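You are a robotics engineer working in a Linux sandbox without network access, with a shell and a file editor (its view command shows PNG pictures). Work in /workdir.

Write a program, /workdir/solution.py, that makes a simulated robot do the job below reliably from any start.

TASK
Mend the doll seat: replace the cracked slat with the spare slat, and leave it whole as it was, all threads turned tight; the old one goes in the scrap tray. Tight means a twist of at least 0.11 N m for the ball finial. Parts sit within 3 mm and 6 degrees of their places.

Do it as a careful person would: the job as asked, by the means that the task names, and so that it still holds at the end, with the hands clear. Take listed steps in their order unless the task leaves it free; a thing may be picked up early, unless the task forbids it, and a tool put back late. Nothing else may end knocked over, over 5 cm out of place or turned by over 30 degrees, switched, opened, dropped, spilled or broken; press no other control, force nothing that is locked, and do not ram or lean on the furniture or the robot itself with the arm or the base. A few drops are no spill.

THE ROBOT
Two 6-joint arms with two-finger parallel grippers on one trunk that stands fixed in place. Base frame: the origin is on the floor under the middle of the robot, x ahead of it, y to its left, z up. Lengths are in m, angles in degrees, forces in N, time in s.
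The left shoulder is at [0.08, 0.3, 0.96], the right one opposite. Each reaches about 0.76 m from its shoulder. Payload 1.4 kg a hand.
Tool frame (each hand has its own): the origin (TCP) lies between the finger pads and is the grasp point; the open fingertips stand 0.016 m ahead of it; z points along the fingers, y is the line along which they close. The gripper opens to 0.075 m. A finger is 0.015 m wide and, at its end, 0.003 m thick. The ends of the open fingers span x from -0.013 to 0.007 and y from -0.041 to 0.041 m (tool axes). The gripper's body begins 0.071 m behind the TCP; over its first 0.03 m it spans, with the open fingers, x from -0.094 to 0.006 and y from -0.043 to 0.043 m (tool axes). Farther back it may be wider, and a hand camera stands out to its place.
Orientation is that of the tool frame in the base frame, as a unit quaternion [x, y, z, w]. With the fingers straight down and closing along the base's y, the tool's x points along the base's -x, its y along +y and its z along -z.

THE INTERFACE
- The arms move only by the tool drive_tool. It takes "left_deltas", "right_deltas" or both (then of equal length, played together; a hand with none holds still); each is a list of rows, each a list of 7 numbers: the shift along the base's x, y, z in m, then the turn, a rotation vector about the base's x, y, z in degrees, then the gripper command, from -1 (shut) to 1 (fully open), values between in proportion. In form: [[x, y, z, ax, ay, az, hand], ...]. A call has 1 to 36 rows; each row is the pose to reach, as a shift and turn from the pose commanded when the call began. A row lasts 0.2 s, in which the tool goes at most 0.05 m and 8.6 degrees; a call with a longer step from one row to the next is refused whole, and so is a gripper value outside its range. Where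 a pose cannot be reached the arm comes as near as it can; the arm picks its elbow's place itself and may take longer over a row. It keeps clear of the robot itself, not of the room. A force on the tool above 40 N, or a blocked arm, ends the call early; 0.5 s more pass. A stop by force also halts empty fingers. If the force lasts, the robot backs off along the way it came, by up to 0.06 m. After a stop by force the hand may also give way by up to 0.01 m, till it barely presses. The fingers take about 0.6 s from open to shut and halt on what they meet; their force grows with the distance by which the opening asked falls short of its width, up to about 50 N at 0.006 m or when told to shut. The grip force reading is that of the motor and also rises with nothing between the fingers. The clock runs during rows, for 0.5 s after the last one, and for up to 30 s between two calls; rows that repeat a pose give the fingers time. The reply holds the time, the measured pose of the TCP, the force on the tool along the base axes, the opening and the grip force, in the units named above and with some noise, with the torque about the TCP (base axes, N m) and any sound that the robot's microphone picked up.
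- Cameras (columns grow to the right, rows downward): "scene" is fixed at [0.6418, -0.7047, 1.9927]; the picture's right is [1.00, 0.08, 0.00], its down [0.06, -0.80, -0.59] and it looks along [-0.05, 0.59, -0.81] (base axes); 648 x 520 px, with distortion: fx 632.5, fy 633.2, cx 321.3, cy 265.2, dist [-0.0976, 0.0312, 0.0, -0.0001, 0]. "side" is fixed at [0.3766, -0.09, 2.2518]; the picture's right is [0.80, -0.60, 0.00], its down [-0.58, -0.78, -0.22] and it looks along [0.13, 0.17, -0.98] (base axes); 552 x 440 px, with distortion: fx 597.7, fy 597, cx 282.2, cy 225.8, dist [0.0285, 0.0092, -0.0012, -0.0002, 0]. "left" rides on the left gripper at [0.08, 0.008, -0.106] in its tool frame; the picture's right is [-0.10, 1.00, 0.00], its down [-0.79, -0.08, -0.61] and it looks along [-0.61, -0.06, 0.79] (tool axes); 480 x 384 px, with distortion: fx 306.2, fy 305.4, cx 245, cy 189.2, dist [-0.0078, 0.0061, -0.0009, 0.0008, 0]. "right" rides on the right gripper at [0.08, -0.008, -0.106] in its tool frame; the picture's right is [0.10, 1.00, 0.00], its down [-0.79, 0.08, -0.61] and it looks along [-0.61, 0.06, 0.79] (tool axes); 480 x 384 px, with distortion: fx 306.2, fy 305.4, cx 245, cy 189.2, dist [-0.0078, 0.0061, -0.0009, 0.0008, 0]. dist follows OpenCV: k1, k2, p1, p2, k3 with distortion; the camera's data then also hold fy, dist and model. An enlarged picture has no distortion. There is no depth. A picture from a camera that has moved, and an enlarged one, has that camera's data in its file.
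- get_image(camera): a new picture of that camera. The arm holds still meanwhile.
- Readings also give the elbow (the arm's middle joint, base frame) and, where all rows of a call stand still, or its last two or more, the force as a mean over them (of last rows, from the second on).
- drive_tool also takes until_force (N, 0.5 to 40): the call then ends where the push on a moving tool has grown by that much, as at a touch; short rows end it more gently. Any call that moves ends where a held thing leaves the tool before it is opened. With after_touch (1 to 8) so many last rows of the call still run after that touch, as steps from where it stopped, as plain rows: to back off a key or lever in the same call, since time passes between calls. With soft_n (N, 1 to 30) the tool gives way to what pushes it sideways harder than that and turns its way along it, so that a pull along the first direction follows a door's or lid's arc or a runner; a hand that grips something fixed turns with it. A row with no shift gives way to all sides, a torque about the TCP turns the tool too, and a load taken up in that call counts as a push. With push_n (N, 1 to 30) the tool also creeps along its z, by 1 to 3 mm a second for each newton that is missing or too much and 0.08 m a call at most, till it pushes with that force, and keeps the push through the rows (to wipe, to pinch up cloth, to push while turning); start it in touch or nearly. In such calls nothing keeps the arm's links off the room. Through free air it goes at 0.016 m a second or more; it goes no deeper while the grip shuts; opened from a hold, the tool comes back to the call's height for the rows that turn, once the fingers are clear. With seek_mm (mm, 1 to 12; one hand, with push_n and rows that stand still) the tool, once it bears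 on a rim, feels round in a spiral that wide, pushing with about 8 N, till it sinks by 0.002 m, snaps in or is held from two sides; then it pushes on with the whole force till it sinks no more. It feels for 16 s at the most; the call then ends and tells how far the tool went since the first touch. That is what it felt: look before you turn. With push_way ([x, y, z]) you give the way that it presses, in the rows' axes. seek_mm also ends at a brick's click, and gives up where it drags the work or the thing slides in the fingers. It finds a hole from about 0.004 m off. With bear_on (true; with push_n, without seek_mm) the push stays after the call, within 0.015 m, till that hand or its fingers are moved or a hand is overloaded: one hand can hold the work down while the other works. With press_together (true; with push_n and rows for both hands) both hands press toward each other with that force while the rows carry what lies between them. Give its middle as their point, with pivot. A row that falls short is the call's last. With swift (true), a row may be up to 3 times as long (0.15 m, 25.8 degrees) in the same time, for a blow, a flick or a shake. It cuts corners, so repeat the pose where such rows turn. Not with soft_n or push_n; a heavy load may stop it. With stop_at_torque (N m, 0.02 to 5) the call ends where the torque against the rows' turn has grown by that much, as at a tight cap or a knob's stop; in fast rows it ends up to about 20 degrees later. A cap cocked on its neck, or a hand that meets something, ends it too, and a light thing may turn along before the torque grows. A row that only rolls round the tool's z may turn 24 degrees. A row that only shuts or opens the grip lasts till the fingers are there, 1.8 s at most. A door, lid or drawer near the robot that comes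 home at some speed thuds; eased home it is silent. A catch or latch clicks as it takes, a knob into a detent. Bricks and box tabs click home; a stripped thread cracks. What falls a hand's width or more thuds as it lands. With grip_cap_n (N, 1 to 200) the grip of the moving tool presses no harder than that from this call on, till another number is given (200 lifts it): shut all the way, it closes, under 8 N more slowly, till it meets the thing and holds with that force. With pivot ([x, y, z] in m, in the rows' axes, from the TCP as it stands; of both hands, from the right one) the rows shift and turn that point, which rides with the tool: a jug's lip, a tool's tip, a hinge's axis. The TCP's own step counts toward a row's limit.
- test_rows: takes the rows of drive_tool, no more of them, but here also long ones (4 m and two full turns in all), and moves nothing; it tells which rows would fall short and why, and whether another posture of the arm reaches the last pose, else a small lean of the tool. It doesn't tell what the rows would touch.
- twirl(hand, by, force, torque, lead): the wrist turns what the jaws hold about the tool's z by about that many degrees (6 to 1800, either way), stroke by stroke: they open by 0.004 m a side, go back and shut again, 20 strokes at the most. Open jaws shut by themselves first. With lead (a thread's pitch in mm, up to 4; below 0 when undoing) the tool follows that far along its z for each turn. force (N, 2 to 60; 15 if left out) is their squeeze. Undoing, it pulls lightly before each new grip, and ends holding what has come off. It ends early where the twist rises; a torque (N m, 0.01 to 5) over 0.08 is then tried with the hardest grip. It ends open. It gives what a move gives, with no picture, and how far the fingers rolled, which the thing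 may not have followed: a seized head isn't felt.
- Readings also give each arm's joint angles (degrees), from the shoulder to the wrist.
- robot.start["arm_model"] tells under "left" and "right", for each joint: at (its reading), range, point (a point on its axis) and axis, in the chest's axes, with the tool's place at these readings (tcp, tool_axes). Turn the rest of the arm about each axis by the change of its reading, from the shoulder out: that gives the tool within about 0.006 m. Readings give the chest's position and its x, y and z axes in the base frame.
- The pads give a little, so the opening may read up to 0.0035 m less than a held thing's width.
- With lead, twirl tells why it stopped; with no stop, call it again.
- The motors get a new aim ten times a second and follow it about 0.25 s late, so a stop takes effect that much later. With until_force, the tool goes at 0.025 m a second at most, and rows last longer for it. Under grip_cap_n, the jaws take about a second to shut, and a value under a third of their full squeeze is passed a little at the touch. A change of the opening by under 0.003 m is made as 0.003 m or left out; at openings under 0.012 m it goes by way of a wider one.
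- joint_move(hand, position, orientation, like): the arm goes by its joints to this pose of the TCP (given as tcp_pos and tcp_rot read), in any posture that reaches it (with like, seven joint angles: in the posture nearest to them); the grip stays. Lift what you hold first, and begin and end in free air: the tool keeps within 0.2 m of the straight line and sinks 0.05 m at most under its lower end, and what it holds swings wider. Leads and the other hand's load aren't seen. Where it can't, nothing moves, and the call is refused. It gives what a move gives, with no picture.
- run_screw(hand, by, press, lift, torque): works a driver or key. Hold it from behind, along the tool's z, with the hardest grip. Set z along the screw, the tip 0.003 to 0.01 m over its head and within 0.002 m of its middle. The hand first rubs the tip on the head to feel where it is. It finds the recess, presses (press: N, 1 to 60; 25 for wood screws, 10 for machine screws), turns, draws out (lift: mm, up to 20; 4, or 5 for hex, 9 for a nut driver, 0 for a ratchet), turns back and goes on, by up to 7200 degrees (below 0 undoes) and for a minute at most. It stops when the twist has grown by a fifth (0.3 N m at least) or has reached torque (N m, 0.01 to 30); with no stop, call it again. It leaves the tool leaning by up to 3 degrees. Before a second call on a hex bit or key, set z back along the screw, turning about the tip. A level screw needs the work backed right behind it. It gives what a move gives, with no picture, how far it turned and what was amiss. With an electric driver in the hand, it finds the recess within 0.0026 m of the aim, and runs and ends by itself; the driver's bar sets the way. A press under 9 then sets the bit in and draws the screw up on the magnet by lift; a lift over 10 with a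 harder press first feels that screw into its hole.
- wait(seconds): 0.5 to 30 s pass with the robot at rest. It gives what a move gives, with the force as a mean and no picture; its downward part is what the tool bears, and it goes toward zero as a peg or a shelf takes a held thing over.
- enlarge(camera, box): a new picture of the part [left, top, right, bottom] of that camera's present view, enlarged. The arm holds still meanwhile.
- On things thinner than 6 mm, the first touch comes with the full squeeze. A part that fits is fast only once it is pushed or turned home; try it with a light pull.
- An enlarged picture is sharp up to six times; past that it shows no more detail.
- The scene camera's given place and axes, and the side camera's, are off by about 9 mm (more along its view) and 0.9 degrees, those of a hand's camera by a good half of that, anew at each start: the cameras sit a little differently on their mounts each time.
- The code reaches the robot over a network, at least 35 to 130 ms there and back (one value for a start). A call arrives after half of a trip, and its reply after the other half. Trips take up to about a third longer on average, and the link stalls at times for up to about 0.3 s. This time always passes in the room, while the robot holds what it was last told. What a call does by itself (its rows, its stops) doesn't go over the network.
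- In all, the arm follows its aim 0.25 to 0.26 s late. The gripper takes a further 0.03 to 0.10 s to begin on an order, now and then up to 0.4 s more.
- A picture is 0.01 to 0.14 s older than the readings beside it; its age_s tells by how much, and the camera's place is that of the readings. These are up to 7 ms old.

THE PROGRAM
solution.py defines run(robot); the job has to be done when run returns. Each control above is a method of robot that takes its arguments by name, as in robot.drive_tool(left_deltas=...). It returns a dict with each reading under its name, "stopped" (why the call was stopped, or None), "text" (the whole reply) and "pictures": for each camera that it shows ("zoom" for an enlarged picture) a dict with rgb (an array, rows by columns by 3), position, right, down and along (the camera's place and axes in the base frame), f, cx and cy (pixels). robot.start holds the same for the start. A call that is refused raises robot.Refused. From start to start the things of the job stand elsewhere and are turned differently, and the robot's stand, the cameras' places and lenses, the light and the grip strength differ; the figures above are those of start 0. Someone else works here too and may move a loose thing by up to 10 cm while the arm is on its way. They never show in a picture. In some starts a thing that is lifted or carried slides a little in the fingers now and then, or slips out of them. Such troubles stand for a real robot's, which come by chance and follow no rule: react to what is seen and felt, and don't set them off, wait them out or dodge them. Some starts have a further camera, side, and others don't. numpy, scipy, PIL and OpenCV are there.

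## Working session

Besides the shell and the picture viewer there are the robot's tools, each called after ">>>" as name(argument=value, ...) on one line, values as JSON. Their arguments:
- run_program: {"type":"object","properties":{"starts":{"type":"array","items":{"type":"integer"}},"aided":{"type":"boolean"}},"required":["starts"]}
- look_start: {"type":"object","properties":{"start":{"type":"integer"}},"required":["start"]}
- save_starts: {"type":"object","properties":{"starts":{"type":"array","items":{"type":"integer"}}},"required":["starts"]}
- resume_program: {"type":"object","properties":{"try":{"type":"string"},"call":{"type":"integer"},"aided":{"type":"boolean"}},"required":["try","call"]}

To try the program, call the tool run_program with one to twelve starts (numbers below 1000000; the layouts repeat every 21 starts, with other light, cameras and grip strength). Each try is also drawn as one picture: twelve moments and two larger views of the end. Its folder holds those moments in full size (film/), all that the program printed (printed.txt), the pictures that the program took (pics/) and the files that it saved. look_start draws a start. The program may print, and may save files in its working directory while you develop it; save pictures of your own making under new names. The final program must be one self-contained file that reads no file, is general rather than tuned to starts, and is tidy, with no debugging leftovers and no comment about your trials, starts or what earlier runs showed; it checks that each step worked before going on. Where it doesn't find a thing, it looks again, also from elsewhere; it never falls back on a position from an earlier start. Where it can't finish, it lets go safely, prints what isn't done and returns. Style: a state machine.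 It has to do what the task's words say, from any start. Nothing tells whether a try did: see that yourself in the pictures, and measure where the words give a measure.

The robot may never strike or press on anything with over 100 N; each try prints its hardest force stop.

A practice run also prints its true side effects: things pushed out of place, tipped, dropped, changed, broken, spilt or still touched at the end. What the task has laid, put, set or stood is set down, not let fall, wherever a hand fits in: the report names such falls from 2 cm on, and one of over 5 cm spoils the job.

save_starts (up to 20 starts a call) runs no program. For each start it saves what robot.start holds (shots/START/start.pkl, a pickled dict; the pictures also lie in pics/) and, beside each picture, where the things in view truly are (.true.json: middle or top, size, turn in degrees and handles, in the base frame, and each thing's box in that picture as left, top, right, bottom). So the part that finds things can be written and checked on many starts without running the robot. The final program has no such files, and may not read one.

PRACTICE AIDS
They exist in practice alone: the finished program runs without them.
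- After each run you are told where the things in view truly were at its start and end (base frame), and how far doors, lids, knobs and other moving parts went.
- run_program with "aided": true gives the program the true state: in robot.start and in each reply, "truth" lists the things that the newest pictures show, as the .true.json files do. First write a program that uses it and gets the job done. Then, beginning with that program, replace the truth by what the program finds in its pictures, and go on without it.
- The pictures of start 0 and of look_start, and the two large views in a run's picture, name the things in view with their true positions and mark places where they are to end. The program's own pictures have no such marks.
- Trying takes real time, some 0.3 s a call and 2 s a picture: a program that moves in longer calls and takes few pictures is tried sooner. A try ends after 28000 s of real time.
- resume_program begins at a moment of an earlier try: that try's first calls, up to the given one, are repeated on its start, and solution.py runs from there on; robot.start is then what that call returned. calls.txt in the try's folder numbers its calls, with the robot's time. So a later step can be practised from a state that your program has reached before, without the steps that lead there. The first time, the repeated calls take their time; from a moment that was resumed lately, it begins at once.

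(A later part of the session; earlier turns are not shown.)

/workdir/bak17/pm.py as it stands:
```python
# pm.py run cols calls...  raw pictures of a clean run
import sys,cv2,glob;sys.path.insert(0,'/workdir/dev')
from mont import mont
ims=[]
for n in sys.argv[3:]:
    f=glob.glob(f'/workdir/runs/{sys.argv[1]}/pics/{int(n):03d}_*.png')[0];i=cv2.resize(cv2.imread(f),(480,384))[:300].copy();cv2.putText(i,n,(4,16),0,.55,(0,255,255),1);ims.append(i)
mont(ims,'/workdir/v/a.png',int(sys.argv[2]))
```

```bash
cd /workdir/dev; sed -n 1,420p p6_work.py
```

```text
# ---------------------------------------------------------------- working with one hand

TIGHT, THREAD_RATE = 0.23, 0.013    # the twist aimed for, in N m, and its rise for each degree
HARD, GENTLE = 50, 20               # the usual grip, and the one for a thread that runs freely, in N
PRESS = 20                          # the push that keeps the seat from turning along, in N
EASY = 10                           # degrees left to the joints' limits that count as ample
MARGIN = 0.018                      # how much wider than a part the fingers open
DOWN = np.array([0.0, 0.0, -1.0])
FANNED = 0, 30, -30, 60, -60, 90, -90   # the camera's headings, from straight away from the shoulder


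def azimuth(arm, position):
    out = position - arm.chain.points[0]
    return np.arctan2(out[1], out[0]) / DEG


def foot_heading(frame):
    """The way in which the foot of a finial points that has fallen over."""
    return np.arctan2(-frame[1, 2], -frame[0, 2]) / DEG


def likely_stud(spots, depths, slant):
    """Where a stud most likely is, by how deep its tip came into the mouth of a finial that landed at these spots."""
    x, y = np.meshgrid(np.arange(-5, 6, 0.1), np.arange(-1, 1.05, 0.1))
    cost = (x / slant - 0.4) ** 2 / 0.7 ** 2 + y ** 2 / 0.25 ** 2
    for spot, depth in zip(spots / MM, depths / MM):
        off = np.hypot(x - spot[0], y - spot[1])
        cost += np.minimum((depth - np.clip(1.2 - 0.65 * off, 0, 1)) ** 2 / 0.35 ** 2, 4) + 3 * np.exp(-4 * off ** 2)
    return np.array([x.flat[cost.argmin()], y.flat[cost.argmin()]]) * MM


class Stroke:
    """A turn of the hand about the upright through the ball between its fingers, as far as the arm can go."""

    def __init__(self, arm, ball, angle, pull):
        grasp = arm.tool
        centre = carry(grasp, carry(inverse(grasp), ball) * [1, 0, 1])
        self.arm, self.sense, self.done = arm, np.sign(angle), 0.0
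        self.angles, self.path = [0.0], [arm.joints()]
        for part in np.linspace(0, 1, int(abs(angle) / 2.5) + 2)[1:]:
            axis = shift(*centre + part * (pull + [0, 0, PITCH * angle / 360])) @ turn(z=part * angle)
            angles = arm.angles_for(axis @ shift(*-centre) @ grasp, self.path[-1])
            if arm.chain.room(angles) < 0.5:
                break
            self.angles.append(part * abs(angle))
            self.path.append(angles)
        if self.angles[-1] < abs(angle) / 4:
            raise Trouble(f"the {arm.side} arm has no room to turn")

    @property
    def finished(self):
        return abs(self.done) >= self.angles[-1]

    def advance(self, angle, force, ease=False):
        """Turn on by so many degrees at the most while pressing with this force; gives the twist felt."""
        begin = abs(self.done)
        end = min(begin + abs(angle), self.angles[-1])
        marks = np.linspace(begin, end, int((end - begin) / 7.4) + 2)
        path = np.transpose([np.interp(marks, self.angles, joint) for joint in np.transpose(self.path)])
        self.arm.bear(path, force, ease)
        self.done = self.sense * end
        return self.arm.reading("moment")[2]


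class Worker:
    """What one hand can do with the parts, checked by its camera."""

    def __init__(self, arm, scene, rest):
        self.arm, self.scene, self.rest_view = arm, scene, rest
        self.focus = None

    @property
    def load(self):
        """The part in this hand, if any."""
        return next(iter(self.scene.held(self.arm)), None)

    def has_slipped(self):
        return self.load is not None and self.arm.opening < 0.35 * self.load.width(self.load.grip)

    def look(self, *details, blur=8.0, loose=None):
        if self.has_slipped():
            raise Trouble(f"the {self.load.name} has slipped out of the fingers")
        return self.scene.look(self.arm, self.focus, details, blur, loose)

    def tool_for(self, body, goal):
        """The tool pose that takes this body, which goes with the hand, to the goal."""
        return goal @ inverse(body.world) @ self.arm.body.world

    # ---- getting about

    def leaned(self, tool, floor=0.0):
        """This pose, leaned outward till the arm reaches it and lifted till the hand and its load clear a floor."""
        arm, load = self.arm, self.load
        out = turn(z=azimuth(arm, tool[:3, 3]))
        inward = np.sign(wrap(heading(out) - heading(tool) - 180))
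        hanging = [np.array([[0, 0, 0.02], [-0.095, 0, -0.055], [0.106, 0, -0.097]])]
        hanging = np.concatenate(hanging + [carry(load.local, solid.points) for solid in (load.shape if load else ())])
        for room, yaw, lean in product((3, 0), (0, 10, 25), range(0, 60, 3)):
            frame = out @ turn(y=-lean) @ inverse(out) @ turn(z=inward * yaw) @ pose(matrix=tool[:3, :3])
            frame[:3, 3] = *tool[:2, 3], max(tool[2, 3], floor - carry(frame, hanging)[:, 2].min())
            if arm.room(frame) > room:
                return frame
        raise Trouble(f"the {arm.side} arm cannot reach {tool[:3, 3].round(3)}")

    def aloft(self, tool):
        """A pose over this one, clear of the trunk, from which the hand and its load pass over the seat."""
        out = (tool[:3, 3] - self.arm.chain.points[0]) * [1, 1, 0]
        return self.leaned(shift(*out * max(0.0, 0.23 / np.linalg.norm(out) - 1)) @ tool, SEAT_TOP + 0.025)

    def fly(self, goal):
        """Go up, and across by the joints to a pose over the goal."""
        arm = self.arm
        path = arm.plan([self.aloft(arm.tool)], 0.12)
        over = arm.angles_for(self.aloft(goal))
        count = int(np.abs(over - path[-1]).max() / (6 * DEG)) + 1
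        arm.go(path + list(np.linspace(path[-1], over, count + 1)[1:]))
        arm.anchor()

    def travel(self, goal, focus):
        """Come down to a pose that follows what the camera sees of the focus."""
        self.focus = focus
        self.fly(goal())
        self.look(blur=16.0)
        self.arm.move(self.leaned(goal()), speed=0.12)
        self.look(blur=12.0)

    def take_up(self, bearing, distance, height, yaw):
        """Go to a pose given round the shoulder."""
        self.fly(shift(*self.arm.chain.points[0][:2], height) @ turn(z=bearing) @ shift(distance) @ fingers_down(yaw))

    def rest(self):
        self.take_up(*self.rest_view)

    def tour(self, views):
        """A picture from each of these poses."""
        shots = []
        for view in views:
            self.take_up(*view)
            shots.append(self.arm.shoot())
        return shots

    def align(self, body, goal, tolerance, reach=0.0, details=(), rise=1.5 * MM):
        """Bring the hand, or the part in it, to a pose that follows what the camera sees."""
        arm, before = self.arm, np.inf
        for _ in range(14):
            miss = gap(body.world, goal())
            off, lean = np.linalg.norm(miss[:2]) + reach * abs(miss[5]), np.linalg.norm(miss[3:5]) / DEG
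            note("align", mmdeg(miss))  # dev
            if off < tolerance and abs(miss[2]) < rise and lean < 2.0:
                return
            far = off > 5 * MM or abs(miss[2]) > max(rise, 4 * MM) or lean > 2.0
            stuck, before = np.abs(arm.motors() - before).max() < 0.15 * DEG, arm.motors()
            if far and not stuck:
                arm.move(self.tool_for(body, goal()), speed=0.04)
            elif far or tilt(arm.tool) < 130:
                arm.nudge(arm.plan([self.tool_for(body, goal())], 1.0)[-1] - arm.joints())
            else:
                arm.nudge(self.wrist_step(body, miss * [1, 1, 1, 0, 0, reach > 0], abs(miss[2]) > 0.7 * rise))
            self.look(*details, blur=5.0)
        if np.linalg.norm(gap(body.world, goal())[:3]) > tolerance + rise + 3 * MM:
            raise Trouble(f"the {arm.side} hand does not get where it should")

    def swing(self, body, drop):
        """The shift to the side that sinking by this much will take back."""
        way = self.arm.jacobian(body.world[:3, 3])[:3, 1]
        return shift(*way[:2] / way[2] * drop)

    def wrist_step(self, body, miss, with_shoulder=False):
        """The change of the wrist that makes good a small miss in place and heading; the shoulder mends height."""
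        rows, joints = ([0, 1, 2, 5], [1, 3, 4, 5]) if with_shoulder else ([0, 1, 5], [3, 4, 5])
        change = np.zeros(6)
        change[joints] = np.linalg.solve(self.arm.jacobian(body.world[:3, 3])[np.ix_(rows, joints)], miss[rows])
        return change / max(1.0, np.abs(change).max() / (5 * DEG))

    # ---- choosing grips and places

    def reach(self, grip, frames):
        """Degrees left to the joints' limits where the hand holds something in these poses by this grip."""
        return min(self.arm.room(raised(frame @ grip, rise)) for frame in frames for rise in (0, 0.012))

    def suits(self, part, grip, frames):
        """Whether the hand reaches the part in these poses by this grip without touching anything else."""
        return self.reach(grip, frames) > 3 and all(
            self.scene.clearance(frame @ grip, part.width(grip) + MARGIN, ignore=[part]) > 2 * MM for frame in frames)

    def lifts(self, part, grip, frame):
        """Whether this grip takes the part off the table at this pose."""
        if self.arm.ease(frame @ grip) < 0 or not self.suits(part, grip, [frame, raised(frame, 0.03)]):
            return False
        try:
            return self.arm.permits([self.leaned(raised(frame @ grip, rise)) for rise in (0.2, 0.1, 0.05, 0)])
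        except Trouble:
            return False

    def seat_grips(self, part, home):
        """The grips that take the part between this place in the seat and the seat's top, the easy ones first."""
        frames = part.course(self.scene.seat.world @ home)
        grips = [grip for grip in part.kind.grips if self.suits(part, grip, frames)]
        return sorted(grips, key=lambda grip: -min(EASY, self.reach(grip, frames)))

    def offers(self, grip):
        """Whether the other hand can take over a bar that this one holds by its edges with this grip."""
        at_near_end, foot_to_the_right, steep = inverse(grip)[0, 3] < 0, grip[2, 1] > 0, abs(grip[0, 2]) < 0.4
        return at_near_end if self.arm.side == "left" else foot_to_the_right and steep and not at_near_end

    def table_grips(self, part, frame):
        """Grips for the part in this pose on the table: those that serve for what comes next, and makeshifts."""
        if part.kind is not FINIALS:
            if upright(frame):
                return [grip for home in part.homes for grip in self.seat_grips(part, home)], END_GRIPS
            return [[grip for grip in part.kind.edges if self.offers(grip) == good] for good in (True, False)]
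        out = azimuth(self.arm, frame[:3, 3])
        if upright(frame):
            return [[ball_grip(out - heading(frame) + yaw, pitch) for pitch in pitches for yaw in FANNED]
                    for pitches in ([self.sweep(part)[0]], [0, 20, 34, 44])]
        foot, yaws = foot_heading(frame), (0, 20, -20, 40, -40, 180, 160, -160, 140, -140)
        if tilt(frame) > 150:
            foot, yaws = out, FANNED
        level = inverse(frame) @ about_ball(carry(frame, BALL), np.eye(4))
        grips = [level @ ball_grip(foot + yaw, pitch, 0.005) for pitch in (44, 36, 20, 0, -20, -35) for yaw in yaws]
        grips.sort(key=lambda grip: -round(tilt(grip)))
        end_to_end = [level @ turn(z=foot) @ shift(3.6 * MM) @ ball_grip(side * yaw, pitch, 0.006)
                      for yaw in (90, 70, 110) for pitch in (0, 15, -15, 30, -30) for side in (1, -1)]
        return grips[:9], grips[9:] + end_to_end * bool(tilt(frame) < 130)

    def home_for(self, part):
        """The place in the seat, one or the other way round, to which the hand can take the part that it holds."""
        seat, homes = self.scene.seat.world, part.homes
        if part.kind is FINIALS:
            pitch, _, yaw = self.sweep(part)
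            if part.grip[2, :3] @ fingers_down(0, pitch)[2, :3] < np.cos(15 * DEG):
                return None
            homes = [part.home @ turn(z=yaw - back + 180 - heading(seat) - heading(part.grip)) for back in (0, 10, 25)]
        return next((home for home in homes if self.suits(part, part.grip, part.course(seat @ home))), None)

    def places(self, part):
        """Poses in which the part in the hand could be set aside, the better ones first."""
        stand = self.scene.stand.world
        if part.kind is FINIALS:
            return self.finial_places(part.grip)
        lanes = [(x, y, 0) for y in (0.245, 0.2, 0.16) for x in (0.04, 0, 0.08)]
        if by_edges(part.grip):
            lanes += [(x, y, 0) for y in (0.3, 0.22, 0.1) for x in (0.04, 0.2)]
            beds = [shift(*lane) @ turn(z=yaw) for lane in lanes for yaw in (0, 30)]
            beds += [shift(x, 0.06, RIDGE_TOP) @ turn(z=yaw) for x in (0, 0.035, -0.035) for yaw in (90, 65, 115)]
            return [stand @ bed @ turn(z=yaw) @ part.kind.lying @ turn(z=sense)
                    for bed, yaw, sense in product(beds, (0, 180), (0, 180))]
        lanes += [(x, y, STAND_TOP) for y in (0.127, -0.127) for x in (0, -0.02, 0.02)] + [(0.04, 0.29, 0)]
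        lanes += [(x, y, STAND_TOP) for y in (0.06, 0, -0.06) for x in (0, 0.035)] + [(0.2, 0.3, 0)]
        return [stand @ shift(*lane) @ turn(z=sense) for lane in lanes for sense in (0, 180)]

    def finial_places(self, grip):
        """Where a finial stands, if need be set down a little askew; then where it lies with its foot outward."""
        aside = [(0.18, y, 0) for y in (0.19, 0.25)] + [(x, 0.31, 0) for x in (0.11, 0.04, -0.02)]
        rims = [(x, y, STAND_TOP) for x in (0.09, -0.09) for y in (0.06, 0, -0.06)]
        lanes = [(x, y, 0) for y in (0.27, 0.23, 0.19) for x in (0.11, 0.04, -0.03)]
        stand = self.scene.stand.world
        aside, rims, lanes = ([shift(*spot) @ turn(z=azimuth(self.arm, spot)) for spot in carry(stand, group)]
                              for group in (aside, rims, lanes))

        def awkward(spot):
            distance = np.linalg.norm((spot[:3, 3] - self.arm.chain.points[0])[:2])
            to_the_end = carry(inverse(stand), spot[:3, 3])[0] - TABLE_END
            return abs(distance - 0.42) + 0.1 * self.scene.on_stand(spot) + 0.8 * max(0.0, 0.25 - to_the_end)

        spots = sorted(aside + rims, key=awkward) + lanes
        toward = turn(z=np.arctan2(grip[1, 2], grip[0, 2]) / DEG)
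        stances = [np.eye(4), shift(z=2 * MM) @ toward @ turn(y=13) @ inverse(toward)] * bool(tilt(grip) > 115)
        standing = [spot @ turn(z=yaw + 180 - heading(stance @ grip)) @ stance
                    for stance in stances for spot in spots for yaw in FANNED]
        rests = [fingers_down(yaw, pitch) @ inverse(grip) for pitch in (-20, -10, 0, 10, 20, 30, 42) for yaw in FANNED]
        rests = sorted((rest for rest in rests if 72 < tilt(rest) < 158),
                       key=lambda rest: max(tilt(rest), 85) + abs(foot_heading(rest)) / 2)
        lying = [spot @ about_ball([0, 0, BALL_RADIUS], rest) for rest in rests for spot in aside + lanes]
        return [place for place in standing + lying if self.arm.ease(place @ grip) > 7]

    def free_places(self, part):
        """The places, roomy ones first, where the hand sets down its part and takes it again by a grip that serves."""
        scene = self.scene
        others = [thing for thing in scene.things if thing.status == PARKED and thing is not scene.stand]

        def rank(place):
            hand = hand_bodies(place @ part.grip, part.width(part.grip) + MARGIN) + [Body(place @ part.grip, FOREARM)]
            room = clearance(hand + [Body(place, part.shape)], [scene.seat], 0.03)
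            return np.digitize(tilt(place), (5, 30)), -int(room / 0.0149)

        for place in sorted(self.places(part), key=rank):
            apart = min(clearance([Body(place, part.shape)], [other]) - 0.015 * (other in scene.finials)
                        for other in others)
            if (apart > 0.012 and self.lifts(part, part.grip, place)
                    and any(self.lifts(part, grip, place) for grip in self.table_grips(part, place)[0])):
                yield place

    def work_place(self):
        """Where the seat should stand for the work: where it is, unless the arm hardly gets over it there."""
        scene, seat = self.scene, self.scene.seat.world
        middle = shift(*carry(seat, SEAT_MIDDLE))
        inward = turn(z=azimuth(self.arm, seat[:3, 3]))[:3, 0]

        def ease(place):
            if clearance([Body(place, FRAME)], [scene.stand, scene.tray]) < 0.015 and place is not seat:
                return -90.0
            return min(EASY, *(max(self.reach(grip, part.course(place @ part.home)) for grip in part.kind.grips[:4])
                               for part in (scene.rail, scene.slats[0])))

        steps = [(0.02, 0), (0.02, 10), (0.03, 18), (0.06, 18), (0.1, 18)]
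        return max([seat] + [shift(*-way * inward) @ middle @ turn(z=yaw) @ inverse(middle) @ seat
                             for way, angle in steps for yaw in (angle, -angle)], key=ease)

    # ---- taking and setting down

    def examine(self, finial):
        """Look at a finial from close by and from several sides to see where it has come to rest, and how."""
        arm, scene, shots = self.arm, self.scene, []
        frame = about_ball(carry(finial.world, BALL), turn(z=azimuth(arm, finial.world[:3, 3])))
        arm.set_opening(FULL_OPENING)
        for yaw in (-45, 45, 0):
            hovers = (ball_grip(yaw, pitch, -distance) for distance in (0.04, 0.09, 0.2) for pitch in (0, 15, 30, 44))
            hover = next((hover for hover in hovers if self.lifts(finial, hover, frame)), None)
            if hover is not None:
                self.fly(frame @ hover)
                arm.move(frame @ hover, speed=0.12)
                shots.append(arm.shoot())
        if not shots:
            raise Trouble(f"the {finial.name} is out of reach")
        scene.lose(finial)
        dumpviews(arm, shots)  # dev
        if not scene.find_part(finial, shots):
            raise Missing(finial)
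        tr(arm.link, "finial")  # dev
        finial.unsure = False

    def close_on(self, part, grip):
        """Grip the part where it is."""
        arm, attitude = self.arm, part.world
        rolls = part.kind is FINIALS and not upright(attitude)

        def goal():
            return (about_ball(carry(part.world, BALL), attitude) if rolls else part.world) @ grip

        arm.set_opening(part.width(grip) + MARGIN)
        self.travel(lambda: raised(goal(), 0.03), part.landmark)
        self.align(arm.body, lambda: self.leaned(raised(goal(), 0.025)), 3 * MM, rise=8 * MM)
        arm.move(goal(), speed=0.05)
        self.look()
        if rolls:
            self.align(arm.body, goal, 2.0 * MM, rise=2.5 * MM)
        else:
            self.align(arm.body, goal, 1.0 * MM, 0.03)
        if by_edges(grip) and not rolls:
            arm.sink(9 * MM)
        self.clasp(part, grip)
        self.look()

    def clasp(self, part, grip, force=HARD):
        if abs(self.arm.close(force) - part.width(grip) + 1.5 * MM) > 3.5 * MM:
            raise Missing(part, "between the fingers")

    def take(self, part, grip):
        self.close_on(part, grip)
        self.hold(part)
        if part.kind is not FINIALS and by_edges(grip):
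            self.square_up(part, grip)

    def hold(self, part):
        part.hang(HELD, self.arm.body, GRIPPED)

    def square_up(self, bar, grip):
        """Note that the pads have turned the bar flat against them and drawn it to their middle."""
        across = bar.local[:3, :3] @ np.round(grip[:3, 1])
        flat = pose(matrix=rotation(np.cross(across, [0, 1, 0]))) @ bar.local
        bar.place(shift(y=-carry(flat @ grip, TIPS)[1]) @ flat, self.arm.body, GRIPPED)

    def measure(self, part):
        """Look closely at how the part lies in the fingers; gives the fit."""
        self.hold(part)
        fit = self.look(*self.details(part), loose=None if part.kind is FINIALS else part)
        self.hold(part)
        return fit

    @staticmethod
    def details(part):
        if part.kind is FINIALS:
            return [(part, (0, 0, 0.004), 4)]
        return [(part, (end * part.kind.reach, 0, 0.008), 3) for end in (-1, 1)]

    def glide(self, part, home, height, rocking):
        """Move an engaged part straight up or down to this height on the seat; rocking works it past a pinch."""
        seat, now = self.scene.seat.world, self.scene.on_seat(part)[2, 3]
        heights = np.linspace(now, height, int(abs(height - now) / 0.003) * rocking + 2)[1:]
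        leans = [turn(*carry(turn(z=90 * count), [1.8, 0, 0])) for count in range(len(heights) - 1)] + [np.eye(4)]
        goals = [seat @ raised(home, level - home[2, 3]) @ lean for level, lean in zip(heights, leans)]
        self.arm.move(*[self.tool_for(part, goal) for goal in goals], speed=0.007 if rocking else 0.03)

    def draw_out(self, part):
        """Lift the part in the hand straight off the seat; if the seat comes along, go back and rock the part."""
        scene, arm, jams = self.scene, self.arm, 0
        home = max(part.homes, key=lambda frame: frame[:3, 0] @ scene.on_seat(part)[:3, 0])
        if part.kind is FINIALS:
            home = part.home @ turn(z=heading(scene.on_seat(part)))
        while (height := scene.on_seat(part)[2, 3]) < STUD_TOP + 3 * MM:
            step = min(0.025 if jams else 0.035, STUD_TOP + 10 * MM - height)
            before = arm.tool, arm.error, arm.offset, scene.seat.local
            self.glide(part, home, height + step, jams > 0)
            try:
                rise = scene.apart(part, self.look(blur=12.0))[2, 3] - height
            except Missing:
                rise = 0.0
            note("out", round(rise * 1e3, 1), mmdeg(gap(home, scene.on_seat(part)))); tr(arm.link, part.name[-4:], "frame")  # dev
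            if rise < 0.75 * step - 4 * MM:
                tool, arm.error, arm.offset, scene.seat.local = before
                arm.move(tool, speed=0.03)
                self.look(blur=12.0)
                self.measure(part)
                jams += 1
                if jams > 3:
                    raise Trouble(f"the {part.name} does not come out")
```

```bash
cd /workdir/dev; sed -n 421,725p p6_work.py; cat rc.py; cat pos.py pm.py
```

```text
    def lift(self):
        """Lift the part in the hand off the table."""
        self.arm.move(self.leaned(raised(self.arm.tool, 0.03)), speed=0.04)
        fit = self.measure(self.load)
        if self.load.kind is FINIALS:
            self.scene.orient(self.load, fit)

    def set_down(self, part, place):
        """Put the part in the hand at this place and let go of it."""
        arm, stand = self.arm, self.scene.stand
        local = inverse(stand.world) @ place
        drop, tolerance = (0.007, 2.5 * MM) if self.scene.on_stand(place) else (0.02, 7 * MM)

        def poised():
            to_go = min(part.world[2, 3] - place[2, 3], drop + 2 * MM)
            return self.swing(part, to_go) @ stand.world @ raised(local, drop)

        self.travel(lambda: self.tool_for(part, stand.world @ raised(local, 0.03)), stand)
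        self.measure(part)
        arm.move(self.tool_for(part, poised()), speed=0.03)
        self.look()
        self.align(part, poised, tolerance, part.kind.reach, rise=12 * MM)
        arm.touch_down()
        self.look()
        note("down", mmdeg(gap(stand.world @ local, part.world))); tr(arm.link, part.name[-4:])  # dev
        if part.world[2, 3] - place[2, 3] > 0.022:
            raise Trouble(f"something is in the way of the {part.name}")
        arm.believe(raised(arm.tool, place[2, 3] - part.world[2, 3]), arm.joints())
        arm.body.place(arm.tool)
        self.let_go(part, self.scene.put_aside)

    def let_go(self, part, settle):
        """Open, rise off the part and see that it stays."""
        arm = self.arm
        arm.set_opening(arm.opening + MARGIN + 1.5 * MM)
        settle(part)
        self.focus = part.landmark
        arm.move(self.leaned(raised(arm.tool, 0.03)), speed=0.06)
        if not part.unsure:
            self.look()

    def lower_and_open(self, part):
        """Put the part down beside the stand, or in the tray, by touch alone."""
        arm, scene = self.arm, self.scene
        spot = carry(scene.stand.world, [0, 0.2, 0]) if arm.side == "left" else scene.tray.world[:3, 3]
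        above = pose(spot, (turn(z=azimuth(arm, spot) + 180 - heading(arm.tool)) @ arm.tool)[:3, :3])
        self.fly(above)
        arm.move(self.leaned(above, TABLE + 0.045), speed=0.05)
        arm.touch_down(0.08)
        arm.set_opening(arm.opening + MARGIN)
        scene.lose(part)

    def lay_in_tray(self, slat):
        """Set the slat in the hand down in the tray, whichever way up it is held."""
        arm, scene, tray = self.arm, self.scene, self.scene.tray
        rests = np.eye(4), UPSIDE_DOWN, slat.kind.lying, slat.kind.lying @ turn(z=180)
        rest = max(rests, key=lambda frame: tilt(frame @ slat.grip))

        def tool(place, height):
            return self.leaned(self.tool_for(slat, tray.world @ place), TABLE + height)

        def room(place):
            try:
                space = scene.clearance(tool(place, 0.016), slat.width(slat.grip) + MARGIN, [(slat, slat.grip)])
                in_view = arm.sees(tool(place, 0.05), tray.world[:3, 3])
            except Trouble:
                return -1.0
            return min(space, 0.012) + 0.008 * in_view - 0.1 * np.linalg.norm(place[:2, 3])

        out = turn(z=azimuth(arm, tray.world[:3, 3]) - heading(tray.world))
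        spots = product((0, 0.02), (-0.015, 0, 0.015), (-105, -90, -75, -30, 0, 30, 75, 90, 105, 150, 180, 210))
        place = max((out @ shift(-back, side) @ turn(z=yaw) @ rest for back, side, yaw in spots), key=room)
        note("tray place", mmdeg(gap(rest, place)), room(place))  # dev
        self.travel(lambda: tool(place, 0.05), tray)
        self.measure(slat)
        arm.move(tool(place, 0.012), speed=0.04)
        arm.touch_down()
        self.look()
        tr(arm.link, "crack")  # dev
        x, y, z = carry(inverse(tray.world) @ slat.world, [0, 0, 0.017])
        if abs(x) > 0.06 or abs(y) > 0.05 or z > 0.04:
            raise Trouble(f"the {slat.name} is not down in the tray")
        arm.set_opening(arm.opening + MARGIN + 4 * MM)
        slat.hang(SCRAPPED, None, None)
        arm.move(arm.tool @ shift(z=-0.015), self.leaned(raised(arm.tool @ shift(z=-0.03), 0.05)), speed=0.05)

    def take_over(self, part, grip):
        """Grip the part that the other hand holds out."""
        arm, self.focus = self.arm, part
        arm.set_opening(part.width(grip) + 2 * MARGIN)
        self.fly(part.world @ grip @ shift(z=-0.08))
        self.look(blur=24.0)
        for distance in (0.04, 0.0):
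            arm.move(part.world @ grip @ shift(z=-distance), speed=0.05)
            self.look()
        self.align(arm.body, lambda: part.world @ grip, 3 * MM, rise=2.5 * MM)
        self.clasp(part, grip)
        self.look()
        self.hold(part)
        self.square_up(part, grip)

    def withdraw(self):
        """Open the empty hand a little more, back it off whatever it is near and take it to its rest."""
        arm = self.arm
        arm.set_opening(arm.opening + MARGIN * (1.0 if tilt(arm.tool) > 130 else 1.8))
        arm.move(self.leaned(arm.tool @ shift(z=-0.06)), speed=0.06)
        self.rest()

    def slide_seat(self, place):
        """Take the seat by its top rail and slide it to this place."""
        arm, scene, rail = self.arm, self.scene, self.scene.rail
        frames = [rail.world, place @ rail.home]
        grips = [grip for grip in SEAT_GRIPS if self.suits(rail, grip, frames[:1])]
        if not grips:
            raise Trouble("the seat is out of reach")
        self.close_on(rail, max(grips, key=lambda grip: min(EASY, self.reach(grip, frames))))
        riding = inverse(arm.tool) @ scene.seat.world
        arm.move(raised(place @ inverse(riding), 1 * MM), speed=0.02)
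        arm.relax()
        now = arm.tool @ riding
        scene.seat.place(on_table(*now[:2, 3], heading(now)), sigma=scene.seat.sigma)
        self.let_go(rail, scene.put_home)
        tr(arm.link, "frame")  # dev

    # ---- looking the seat over

    def face_seat(self, choice):
        """Look at the seat's back from one of the sides that the arm reaches; gives the fit with an enlargement."""
        arm, seat = self.arm, self.scene.seat
        middle = shift(*carry(seat.world, [0, 0, 0.118]))
        tools = [middle @ fingers_down(heading(seat.world) + side + askew, 25) @ shift(0.017, 0, -0.15)
                 for askew in (0, -20, 20, -35, 35) for side in (-90, 90)]
        tools = [tool for tool in tools if arm.room(tool) > 8] or tools
        self.focus = seat
        self.fly(tools[choice % len(tools)])
        self.look(blur=16.0)
        return self.look((seat, (0, 0, 0.118), 2.5))

    # ---- putting parts into the seat

    def enter(self, part, home):
        """Start the bar in the hand into its grooves or on to its studs."""
        arm, scene, kind = self.arm, self.scene, part.kind
        away = turn(z=180 * (part.grip[0, 0] > 0))
        clear = STUD_TOP - kind.entry + 0.007

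        def over(height, cocked=np.eye(4)):
            frame = raised(home, kind.entry + height - home[2, 3])
            return scene.seat.world @ frame @ away @ cocked @ inverse(away)

        def ends(in_hand=None):
            """How high over the entry the part's two ends are, or would be if it lay like this in the hand."""
            frame = part.world if in_hand is None else arm.body.world @ in_hand
            return carry(inverse(over(0)) @ frame, [(-kind.reach, 0, 0), (kind.reach, 0, 0)])[:, 2]

        def poised(x, y):
            return self.swing(part, ends().min()) @ over(0.003, shift(x * MM, y * MM) @ kind.lead)

        self.travel(lambda: self.tool_for(part, over(clear + 0.007)), scene.seat)
        self.measure(part)
        for offset in kind.offsets:
            self.align(part, lambda: over(clear), 1.5 * MM, kind.reach, rise=3 * MM)
            arm.move(self.tool_for(part, over(0.004, kind.lead)), speed=0.02)
            self.look(*self.details(part))
            self.align(part, partial(poised, *offset), 0.3 * MM, kind.reach, self.details(part))
            push, untouched = np.zeros(6), part.local
            if kind is SLATS:
                arm.sink(ends().min() + 4.5 * MM)
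                self.measure(part)
                note("half", mmdeg(gap(over(0), part.world)), ends() * 1e3); tr(arm.link, part.name[-4:], "frame")  # dev
                push = self.wrist_step(part, np.r_[(part.world @ away)[:3, 0] * 5 * MM, 0, 0, 0])
            arm.sink(ends().max() + 7 * MM, push)
            self.measure(part)
            note("sunk", offset, mmdeg(gap(np.eye(4), inverse(over(0) @ away) @ part.world @ away)), ends() * 1e3); tr(arm.link, part.name[-4:], "frame")  # dev
            note("rigid", ends(untouched) * 1e3)  # dev
            if ends().max() < -3.5 * MM and ends(untouched).mean() < -4 * MM:
                return
            arm.move(raised(arm.tool, 0.008), speed=0.02)
            arm.move(self.tool_for(part, over(clear)), speed=0.02)
            self.measure(part)
        raise Trouble(f"the {part.name} does not go in")

    def perch(self, finial, home):
        """Set the finial on its stud: each time that it lands on the stud's tip, see how far off it is and hop over."""
        arm, scene, landings, sights = self.arm, self.scene, [], []
        away = turn(z=heading(finial.grip) + 180)

        def over(height):
            return scene.seat.world @ raised(home, STUD_TOP + height - home[2, 3]) @ away

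        def poised():
            return self.swing(finial, 0.007) @ over(0.008) @ shift(0, 2 * MM) @ inverse(away)

        self.travel(lambda: self.tool_for(finial, raised(poised(), 0.008)), scene.seat)
        self.measure(finial)
        self.align(finial, poised, 1.2 * MM, rise=2.5 * MM)
        for _ in range(7):
            arm.touch_down()
            self.measure(finial)
            eye, foot = carry(inverse(over(0)), [carry(arm.body.world, arm.mount[:3, 3]), finial.world[:3, 3]])
            slant = (foot - eye)[:2] / (eye - foot)[2]
            landings.append(arm.joints())
            sights.append(foot[:2] + slant * foot[2])
            levels = np.array([carry(arm.forward(angles)[0], finial.local[:3, 3])[2] for angles in landings])
            depths = np.maximum(np.percentile(levels, 80) - levels, 0)
            spots = sights + depths[:, None] * slant
            aim = likely_stud(spots, depths, slant[0])
            note("PECK", foot * 1e3, "spot", spots[-1] * 1e3, "cot %.2f drop %.2f" % (slant[0], 1e3 * depths[-1]), "next", aim * 1e3); tr(arm.link, "finial", "frame")  # dev
            stays = len(sights) > 2 and np.ptp(sights[-3:], axis=0).max() < 0.5 * MM
            caught = stays and (len(sights) > 4 or sights[-1][0] < -2 * MM * slant[0])
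            if abs(foot[1]) < 1.2 * MM and (caught or depths[-1] > 1.8 * MM):
                return
            arm.nudge(np.eye(6)[1] * 4.5 * MM / arm.jacobian(finial.world[:3, 3])[2, 1])
            arm.nudge(self.wrist_step(finial, np.r_[over(0)[:3, :2] @ (aim - spots[-1]), 0, 0, 0]))
        raise Trouble(f"the {finial.name} does not go on its stud")

    def slide_home(self, part, home):
        """Lower the entered part to its place and let go of it."""
        arm, scene = self.arm, self.scene
        stalls = 0
        while (height := scene.on_seat(part)[2, 3]) > home[2, 3] + 7 * MM:
            step = min(0.03, height - home[2, 3] - 2 * MM)
            self.glide(part, home, height - step, stalls > 0)
            self.look(blur=10.0)
            note("home", mmdeg(gap(home, scene.on_seat(part)))); tr(arm.link, part.name[-4:], "frame")  # dev
            if height - scene.on_seat(part)[2, 3] < step / 4:
                stalls += 1
                arm.move(raised(arm.tool, 0.005), speed=0.02)
                self.measure(part)
                note("stall", mmdeg(gap(home, scene.on_seat(part))))  # dev
                if stalls > 2 or tilt(scene.on_seat(part)) > 8:
                    raise Trouble(f"the {part.name} sticks on its way down")
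        arm.touch_down()
        self.look()
        note("home", mmdeg(gap(home, scene.on_seat(part)))); tr(arm.link, part.name[-4:], "frame")  # dev
        if scene.on_seat(part)[2, 3] - home[2, 3] > 8 * MM:
            raise Trouble(f"the {part.name} sticks short of its place")
        self.let_go(part, scene.put_home)

    # ---- threads

    def sweep(self, finial):
        """The pitch of the hand that gives the longest stroke round this finial, with the stroke's two headings."""
        arm, seat, best = self.arm, self.scene.seat.world, None
        frames = [shift(*raised(seat @ finial.home, rise)[:3, 3]) for rise in (0, 0.018)]
        middle = azimuth(arm, frames[0][:3, 3])
        for pitch in (0, 10, 20, 30, 36):
            half = 0
            while half < 85 and all(arm.ease(frame @ ball_grip(middle + side * (half + 5), pitch), 45) > 5
                                    for frame in frames for side in (-1, 0, 1)):
                half += 5
            if best is None or half > best[0] + 5:
                best = half, pitch
            if half >= 80:
                break
        return best[1], middle - best[0], middle + best[0]

    def surround(self, finial, sense):
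        """Bring the open fingers about the ball, ready for a stroke in this sense; gives the stroke's angle."""
        arm, scene = self.arm, self.scene
        pitch, *ends = self.sweep(finial)
        if ends[1] - ends[0] < 30:
            raise Trouble(f"the {finial.name} is out of reach")
        yaw = ends[0] if sense > 0 else ends[1]

        def round_ball(angle):
            return shift(*finial.world[:3, 3]) @ ball_grip(angle, pitch)

        if np.linalg.norm(arm.tool[:3, 3] - carry(finial.world, BALL)) > 0.02:
            arm.set_opening(0.04)
            self.travel(lambda: raised(round_ball(yaw), 0.03), scene.seat)
        else:
            arm.set_opening(0.037)
            out = azimuth(arm, finial.world[:3, 3])
            now = out + wrap(heading(arm.tool) + 180 - out)
            arm.move(*map(round_ball, np.linspace(now, yaw, int(abs(now - yaw) / 7.4) + 2)[1:]))
            self.look()
        self.align(arm.body, lambda: round_ball(yaw), 2.0 * MM, rise=3.0 * MM)
        note("height", round(finial.local[2, 3] * 1e3, 2), round(finial.undone * 1e3, 2), pitch, round(ends[1] - ends[0])); tr(arm.link, "finial", "frame")  # dev
        return sense * (ends[1] - ends[0])

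    def stroke(self, finial, angle, force):
        """Grip the finial for a turn, which also draws the seat back if it has wandered."""
        self.clasp(finial, np.eye(4), force)
        pull = (carry(self.scene.work_place, finial.home[:3, 3]) - finial.world[:3, 3]) * [1, 1, 0]
        most = (6 if 1 * MM < finial.undone < THREAD - 1.5 * MM else 3) * MM * (finial.undone > 0.3 * MM)
        length = np.clip(np.linalg.norm(pull) - 2.5 * MM, 0, most)
        return Stroke(self.arm, carry(finial.world, BALL), angle, pull * length / (np.linalg.norm(pull) + 1e-9))

    def steadying(self, finial):
        """The push on a finial that keeps the seat from turning along: down, and inward so that all legs bear."""
        inward = (carry(self.scene.seat.world, SEAT_MIDDLE) - finial.world[:3, 3]) * [1, 1, 0]
        return PRESS * (DOWN + 0.15 * inward / np.linalg.norm(inward))

    def turned(self, finial, angle):
        """Book a turn of the finial along its thread."""
        finial.undone += PITCH * angle / 360
        lowest = finial.home[2, 3]
        self.scene.put_home(finial, np.clip(finial.local[2, 3] + PITCH * angle / 360, lowest, lowest + THREAD))

    def unscrew(self, finial):
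        """Turn the finial off its stud; ends with it in the hand."""
        for _ in range(100):
            angle = self.surround(finial, 1)
            still_on = 360 * (THREAD - 0.22 * MM - finial.undone) / PITCH
exec(open('/workdir/dev/rp.py').read())
class Fake:
    class Refused(Exception): pass
    def __init__(s,n): s.start=pickle.load(open(f'/workdir/shots/{n}/start.pkl','rb'))
def dumpshots(*a): pass
def note(*a): print(*a)
class Clean:
    def __init__(s,run):
        s.run=run;s.j=Job(Fake(run.split('t')[-1]));s.m={w.arm.side:w.arm.mount.copy() for w in (s.j.left,s.j.right)}
        L=[l.split() for l in open(f'/workdir/runs/{run}/calls.txt')];s.C=[int(l[0]) for l in L if l[-1] in('get_image','enlarge')]
        s.P=sorted((f for f in glob.glob(f'/workdir/runs/{run}/pics/*.png') if not f.split('/')[-1].startswith('000')),key=lambda f:int(f.split('/')[-1].split('_')[0]))
    def shots(s,lo,hi,opening=.075):
        out=[]
        for n,f in zip(s.C,s.P):
            if lo<=n<=hi and 'zoom' not in f:
                side='left' if 'left' in f else 'right';arm=getattr(s.j,side).arm
                d=json.load(open(f[:-3]+'json'));d['rgb']=cv2.imread(f)[...,::-1].copy()
                out.append(Shot(arm,arm.chain.solve(camera_pose(d)@inverse(s.m[side])),opening,d))
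        return out
    def first(s):
        S=s.shots(0,38);j=s.j
        for w in (j.left,j.right): w.tour=lambda v,w=w:[x for x in S if x.arm is w.arm];w.rest=lambda:None
        j.search(None)
import glob,json,sys
run=sys.argv[1]
L=[l.split() for l in open(f'/workdir/runs/{run}/calls.txt')];C=[int(l[0]) for l in L if l[-1] in('get_image','enlarge')]
P=sorted((f for f in glob.glob(f'/workdir/runs/{run}/pics/*.png') if not f.split('/')[-1].startswith('000')),key=lambda f:int(f.split('/')[-1].split('_')[0]))
o=[]
for n,f in zip(C,P):
    if int(sys.argv[2])<n<int(sys.argv[3]) and 'zoom' not in f:
        d=json.load(open(f[:-3]+'json'));o.append(f"{n}:{round(d['position'][1]*100)},{round(d['position'][2]*1e2)}")
print(' '.join(o))
# pm.py run cols calls...  raw pictures of a clean run (a-b = all picture calls in range)
import sys,cv2,glob;sys.path.insert(0,'/workdir/dev')
from mont import mont
run=sys.argv[1]
L=[l.split() for l in open(f'/workdir/runs/{run}/calls.txt')];C=[int(l[0]) for l in L if l[-1] in('get_image','enlarge')]
P=sorted((f for f in glob.glob(f'/workdir/runs/{run}/pics/*.png') if not f.split('/')[-1].startswith('000')),key=lambda f:int(f.split('/')[-1].split('_')[0]))
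print(len(C),len(P))
ims=[]
for a in sys.argv[3:]:
    lo,hi=map(int,(a+'-'+a).split('-')[:2]) if '-' not in a else map(int,a.split('-'))
    for n in C:
        if lo<=n<=hi:
            i=cv2.resize(cv2.imread(P[C.index(n)]),(480,384))[:300].copy();cv2.putText(i,str(n),(4,16),0,.55,(0,255,255),1);ims.append(i)
mont(ims,'/workdir/v/a.png',int(sys.argv[2]))
```

```bash
cd /workdir/dev; python3 pos.py 076_start103 150 560; echo; python3 pos.py 076_start103 1080 1170; sed -n '1,3p;330,345p' ../runs/076_start103/calls.txt; ls ../shots | tr '\n' ' '
```

```text
156:33,108 158:32,88 159:32,88 162:33,86 164:33,86 166:33,86 173:33,86 177:33,85 180:33,89 184:47,101 186:47,99 188:47,96 195:47,96 202:48,97 204:48,97 211:48,96 216:48,96 221:48,96 226:48,96 231:48,96 236:48,96 241:48,96 246:48,96 251:48,96 258:49,97 263:48,97 270:49,97 275:48,97 280:48,97 285:48,97 290:48,97 295:48,97 300:48,97 305:48,97 310:48,97 315:48,97 318:28,97 319:28,97 321:28,97 325:48,97 332:48,97 335:45,97 336:45,97 338:45,97 342:48,97 349:48,97 352:28,97 353:28,97 355:28,97 358:28,97 363:48,97 370:48,97 377:48,97 389:47,108 392:57,113 395:44,113 398:24,112 401:14,112 404:35,112 407:44,112 410:58,114 413:32,112 416:7,113 419:16,112 422:16,111 428:-25,109 431:-16,109 434:-22,110 437:-15,109 440:-28,110 453:47,109 456:57,113 459:44,113 462:24,113 465:14,112 468:35,112 471:44,112 474:58,114 477:32,112 480:7,114 483:16,112 486:16,111 492:-25,109 495:-15,109 498:-22,110 501:-15,109 504:-28,110 507:-27,112 510:-8,114 513:-3,111 519:36,107 521:36,102 523:36,99 528:36,99 530:36,99 532:36,103 537:64,107 539:65,86 540:65,86 544:65,85 548:65,83 551:65,86 555:36,105 557:36,99 559:36,96

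1081:16,112 1084:16,111 1090:-25,109 1093:-16,109 1096:-22,110 1099:-14,109 1102:-28,110
1 4.2 s drive_tool
2 5.0 s joint_move
3 5.0 s get_image
330 675.7 s drive_tool
331 676.6 s drive_tool
332 676.7 s get_image
333 679.1 s drive_tool
334 680.8 s drive_tool
335 680.9 s get_image
336 681.2 s get_image
337 681.6 s enlarge
338 682.0 s get_image
339 682.4 s enlarge
340 684.6 s drive_tool
341 686.2 s drive_tool
342 686.3 s get_image
343 687.6 s drive_tool
344 688.6 s drive_tool
345 689.5 s drive_tool
0 1 10 11 12 13 14 15 16 17 18 19 2 20 21 22 23 24 25 26 27 28 29 3 30 31 32 33 34 35 36 37 38 39 4 5 6 7 8 9 93 95 
```

>>> save_starts(starts=[101,102,103,105,109])

```text
shots/101: start.pkl, pics/000_scene.true.json, pics/000_right.true.json, pics/000_left.true.json, pics/000_side.true.json
shots/102: start.pkl, pics/000_scene.true.json, pics/000_right.true.json, pics/000_left.true.json, pics/000_side.true.json
shots/103: start.pkl, pics/000_scene.true.json, pics/000_right.true.json, pics/000_left.true.json, pics/000_side.true.json
shots/105: start.pkl, pics/000_scene.true.json, pics/000_right.true.json, pics/000_left.true.json, pics/000_side.true.json
shots/109: start.pkl, pics/000_scene.true.json, pics/000_right.true.json, pics/000_left.true.json, pics/000_side.true.json
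```

```bash
cd /workdir/dev; python3 pm.py 076_start103 4 349-380; sed -n '346,390p' ../runs/076_start103/calls.txt | tr '\n' ';'; sed -n 722,760p p6_work.py
```

```text
367 367
346 690.5 s drive_tool;347 691.5 s drive_tool;348 692.4 s drive_tool;349 692.5 s get_image;350 694.9 s drive_tool;351 699.1 s drive_tool;352 699.2 s get_image;353 699.4 s get_image;354 699.7 s enlarge;355 700.2 s get_image;356 700.5 s enlarge;357 702.6 s drive_tool;358 702.7 s get_image;359 703.1 s enlarge;360 705.0 s drive_tool;361 706.5 s drive_tool;362 710.7 s drive_tool;363 710.7 s get_image;364 712.0 s drive_tool;365 713.0 s drive_tool;366 714.0 s drive_tool;367 714.9 s drive_tool;368 715.9 s drive_tool;369 716.8 s drive_tool;370 716.9 s get_image;371 718.1 s drive_tool;372 719.1 s drive_tool;373 720.0 s drive_tool;374 721.0 s drive_tool;375 722.0 s drive_tool;376 722.9 s drive_tool;377 723.0 s get_image;378 726.5 s drive_tool;379 728.0 s drive_tool;380 730.2 s drive_tool;381 735.4 s drive_tool;382 736.2 s joint_move;383 737.1 s drive_tool;384 739.5 s drive_tool;385 741.1 s drive_tool;386 741.9 s joint_move;387 743.2 s drive_tool;388 744.0 s joint_move;389 744.1 s get_image;390 748.3 s drive_tool;        """Turn the finial off its stud; ends with it in the hand."""
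        for _ in range(100):
            angle = self.surround(finial, 1)
            still_on = 360 * (THREAD - 0.22 * MM - finial.undone) / PITCH
            if 15 < still_on < angle < still_on + 100:
                angle = still_on
            stroke = self.stroke(finial, angle, HARD if finial.tight else GENTLE)
            if finial.tight:
                stroke.advance(0.5, self.steadying(finial))
                stroke.advance(20, self.steadying(finial))
                finial.tight = False
            stroke.advance(angle, 2 * DOWN, ease=True)
            self.turned(finial, stroke.done)
            if finial.undone > THREAD - 0.5 * MM and self.comes_off(finial):
                return self.clasp(finial, finial.grip)
            finial.tight = finial.undone > THREAD + 0.2 * MM
            if finial.undone > 1.7 * THREAD:
                break
        finial.undone = THREAD / 2
        raise Trouble(f"the {finial.name} does not come off")

    def comes_off(self, finial):
        """Whether the gripped finial is off its thread; if it may be, a small lift shows whether the seat stays."""
        arm, scene, lowest = self.arm, self.scene, finial.home[2, 3]
        self.look()
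        before, begin = finial.local[2, 3], arm.tool
        for _ in range(2):
            self.measure(finial)
        seen = scene.on_seat(finial)[2, 3] - lowest
        aside = (finial.world[:3, 3] - carry(scene.seat.world, finial.home[:3, 3])) @ (arm.tool @ arm.mount)[:3, 0]
        note("seen", round(finial.undone * 1e3, 2), mmdeg(gap(finial.home, scene.on_seat(finial)))[:3], round(aside * 1e3, 1)); tr(arm.link, "finial", "frame")  # dev
        if finial.undone > THREAD - 0.18 * MM or seen > THREAD + 2.2 * MM or abs(aside) > 1.6 * MM:
            arm.move(raised(arm.tool, 0.008), speed=0.02)
            height = scene.apart(finial, self.look(*self.details(finial), blur=12.0))[2, 3] - lowest
            note("lift", round(height * 1e3, 1)); tr(arm.link, "finial", "frame")  # dev
            if height > min(seen + 3 * MM, THREAD + 5 * MM):
                return True
            arm.move(begin, speed=0.02)
        scene.put_home(finial, before)
```

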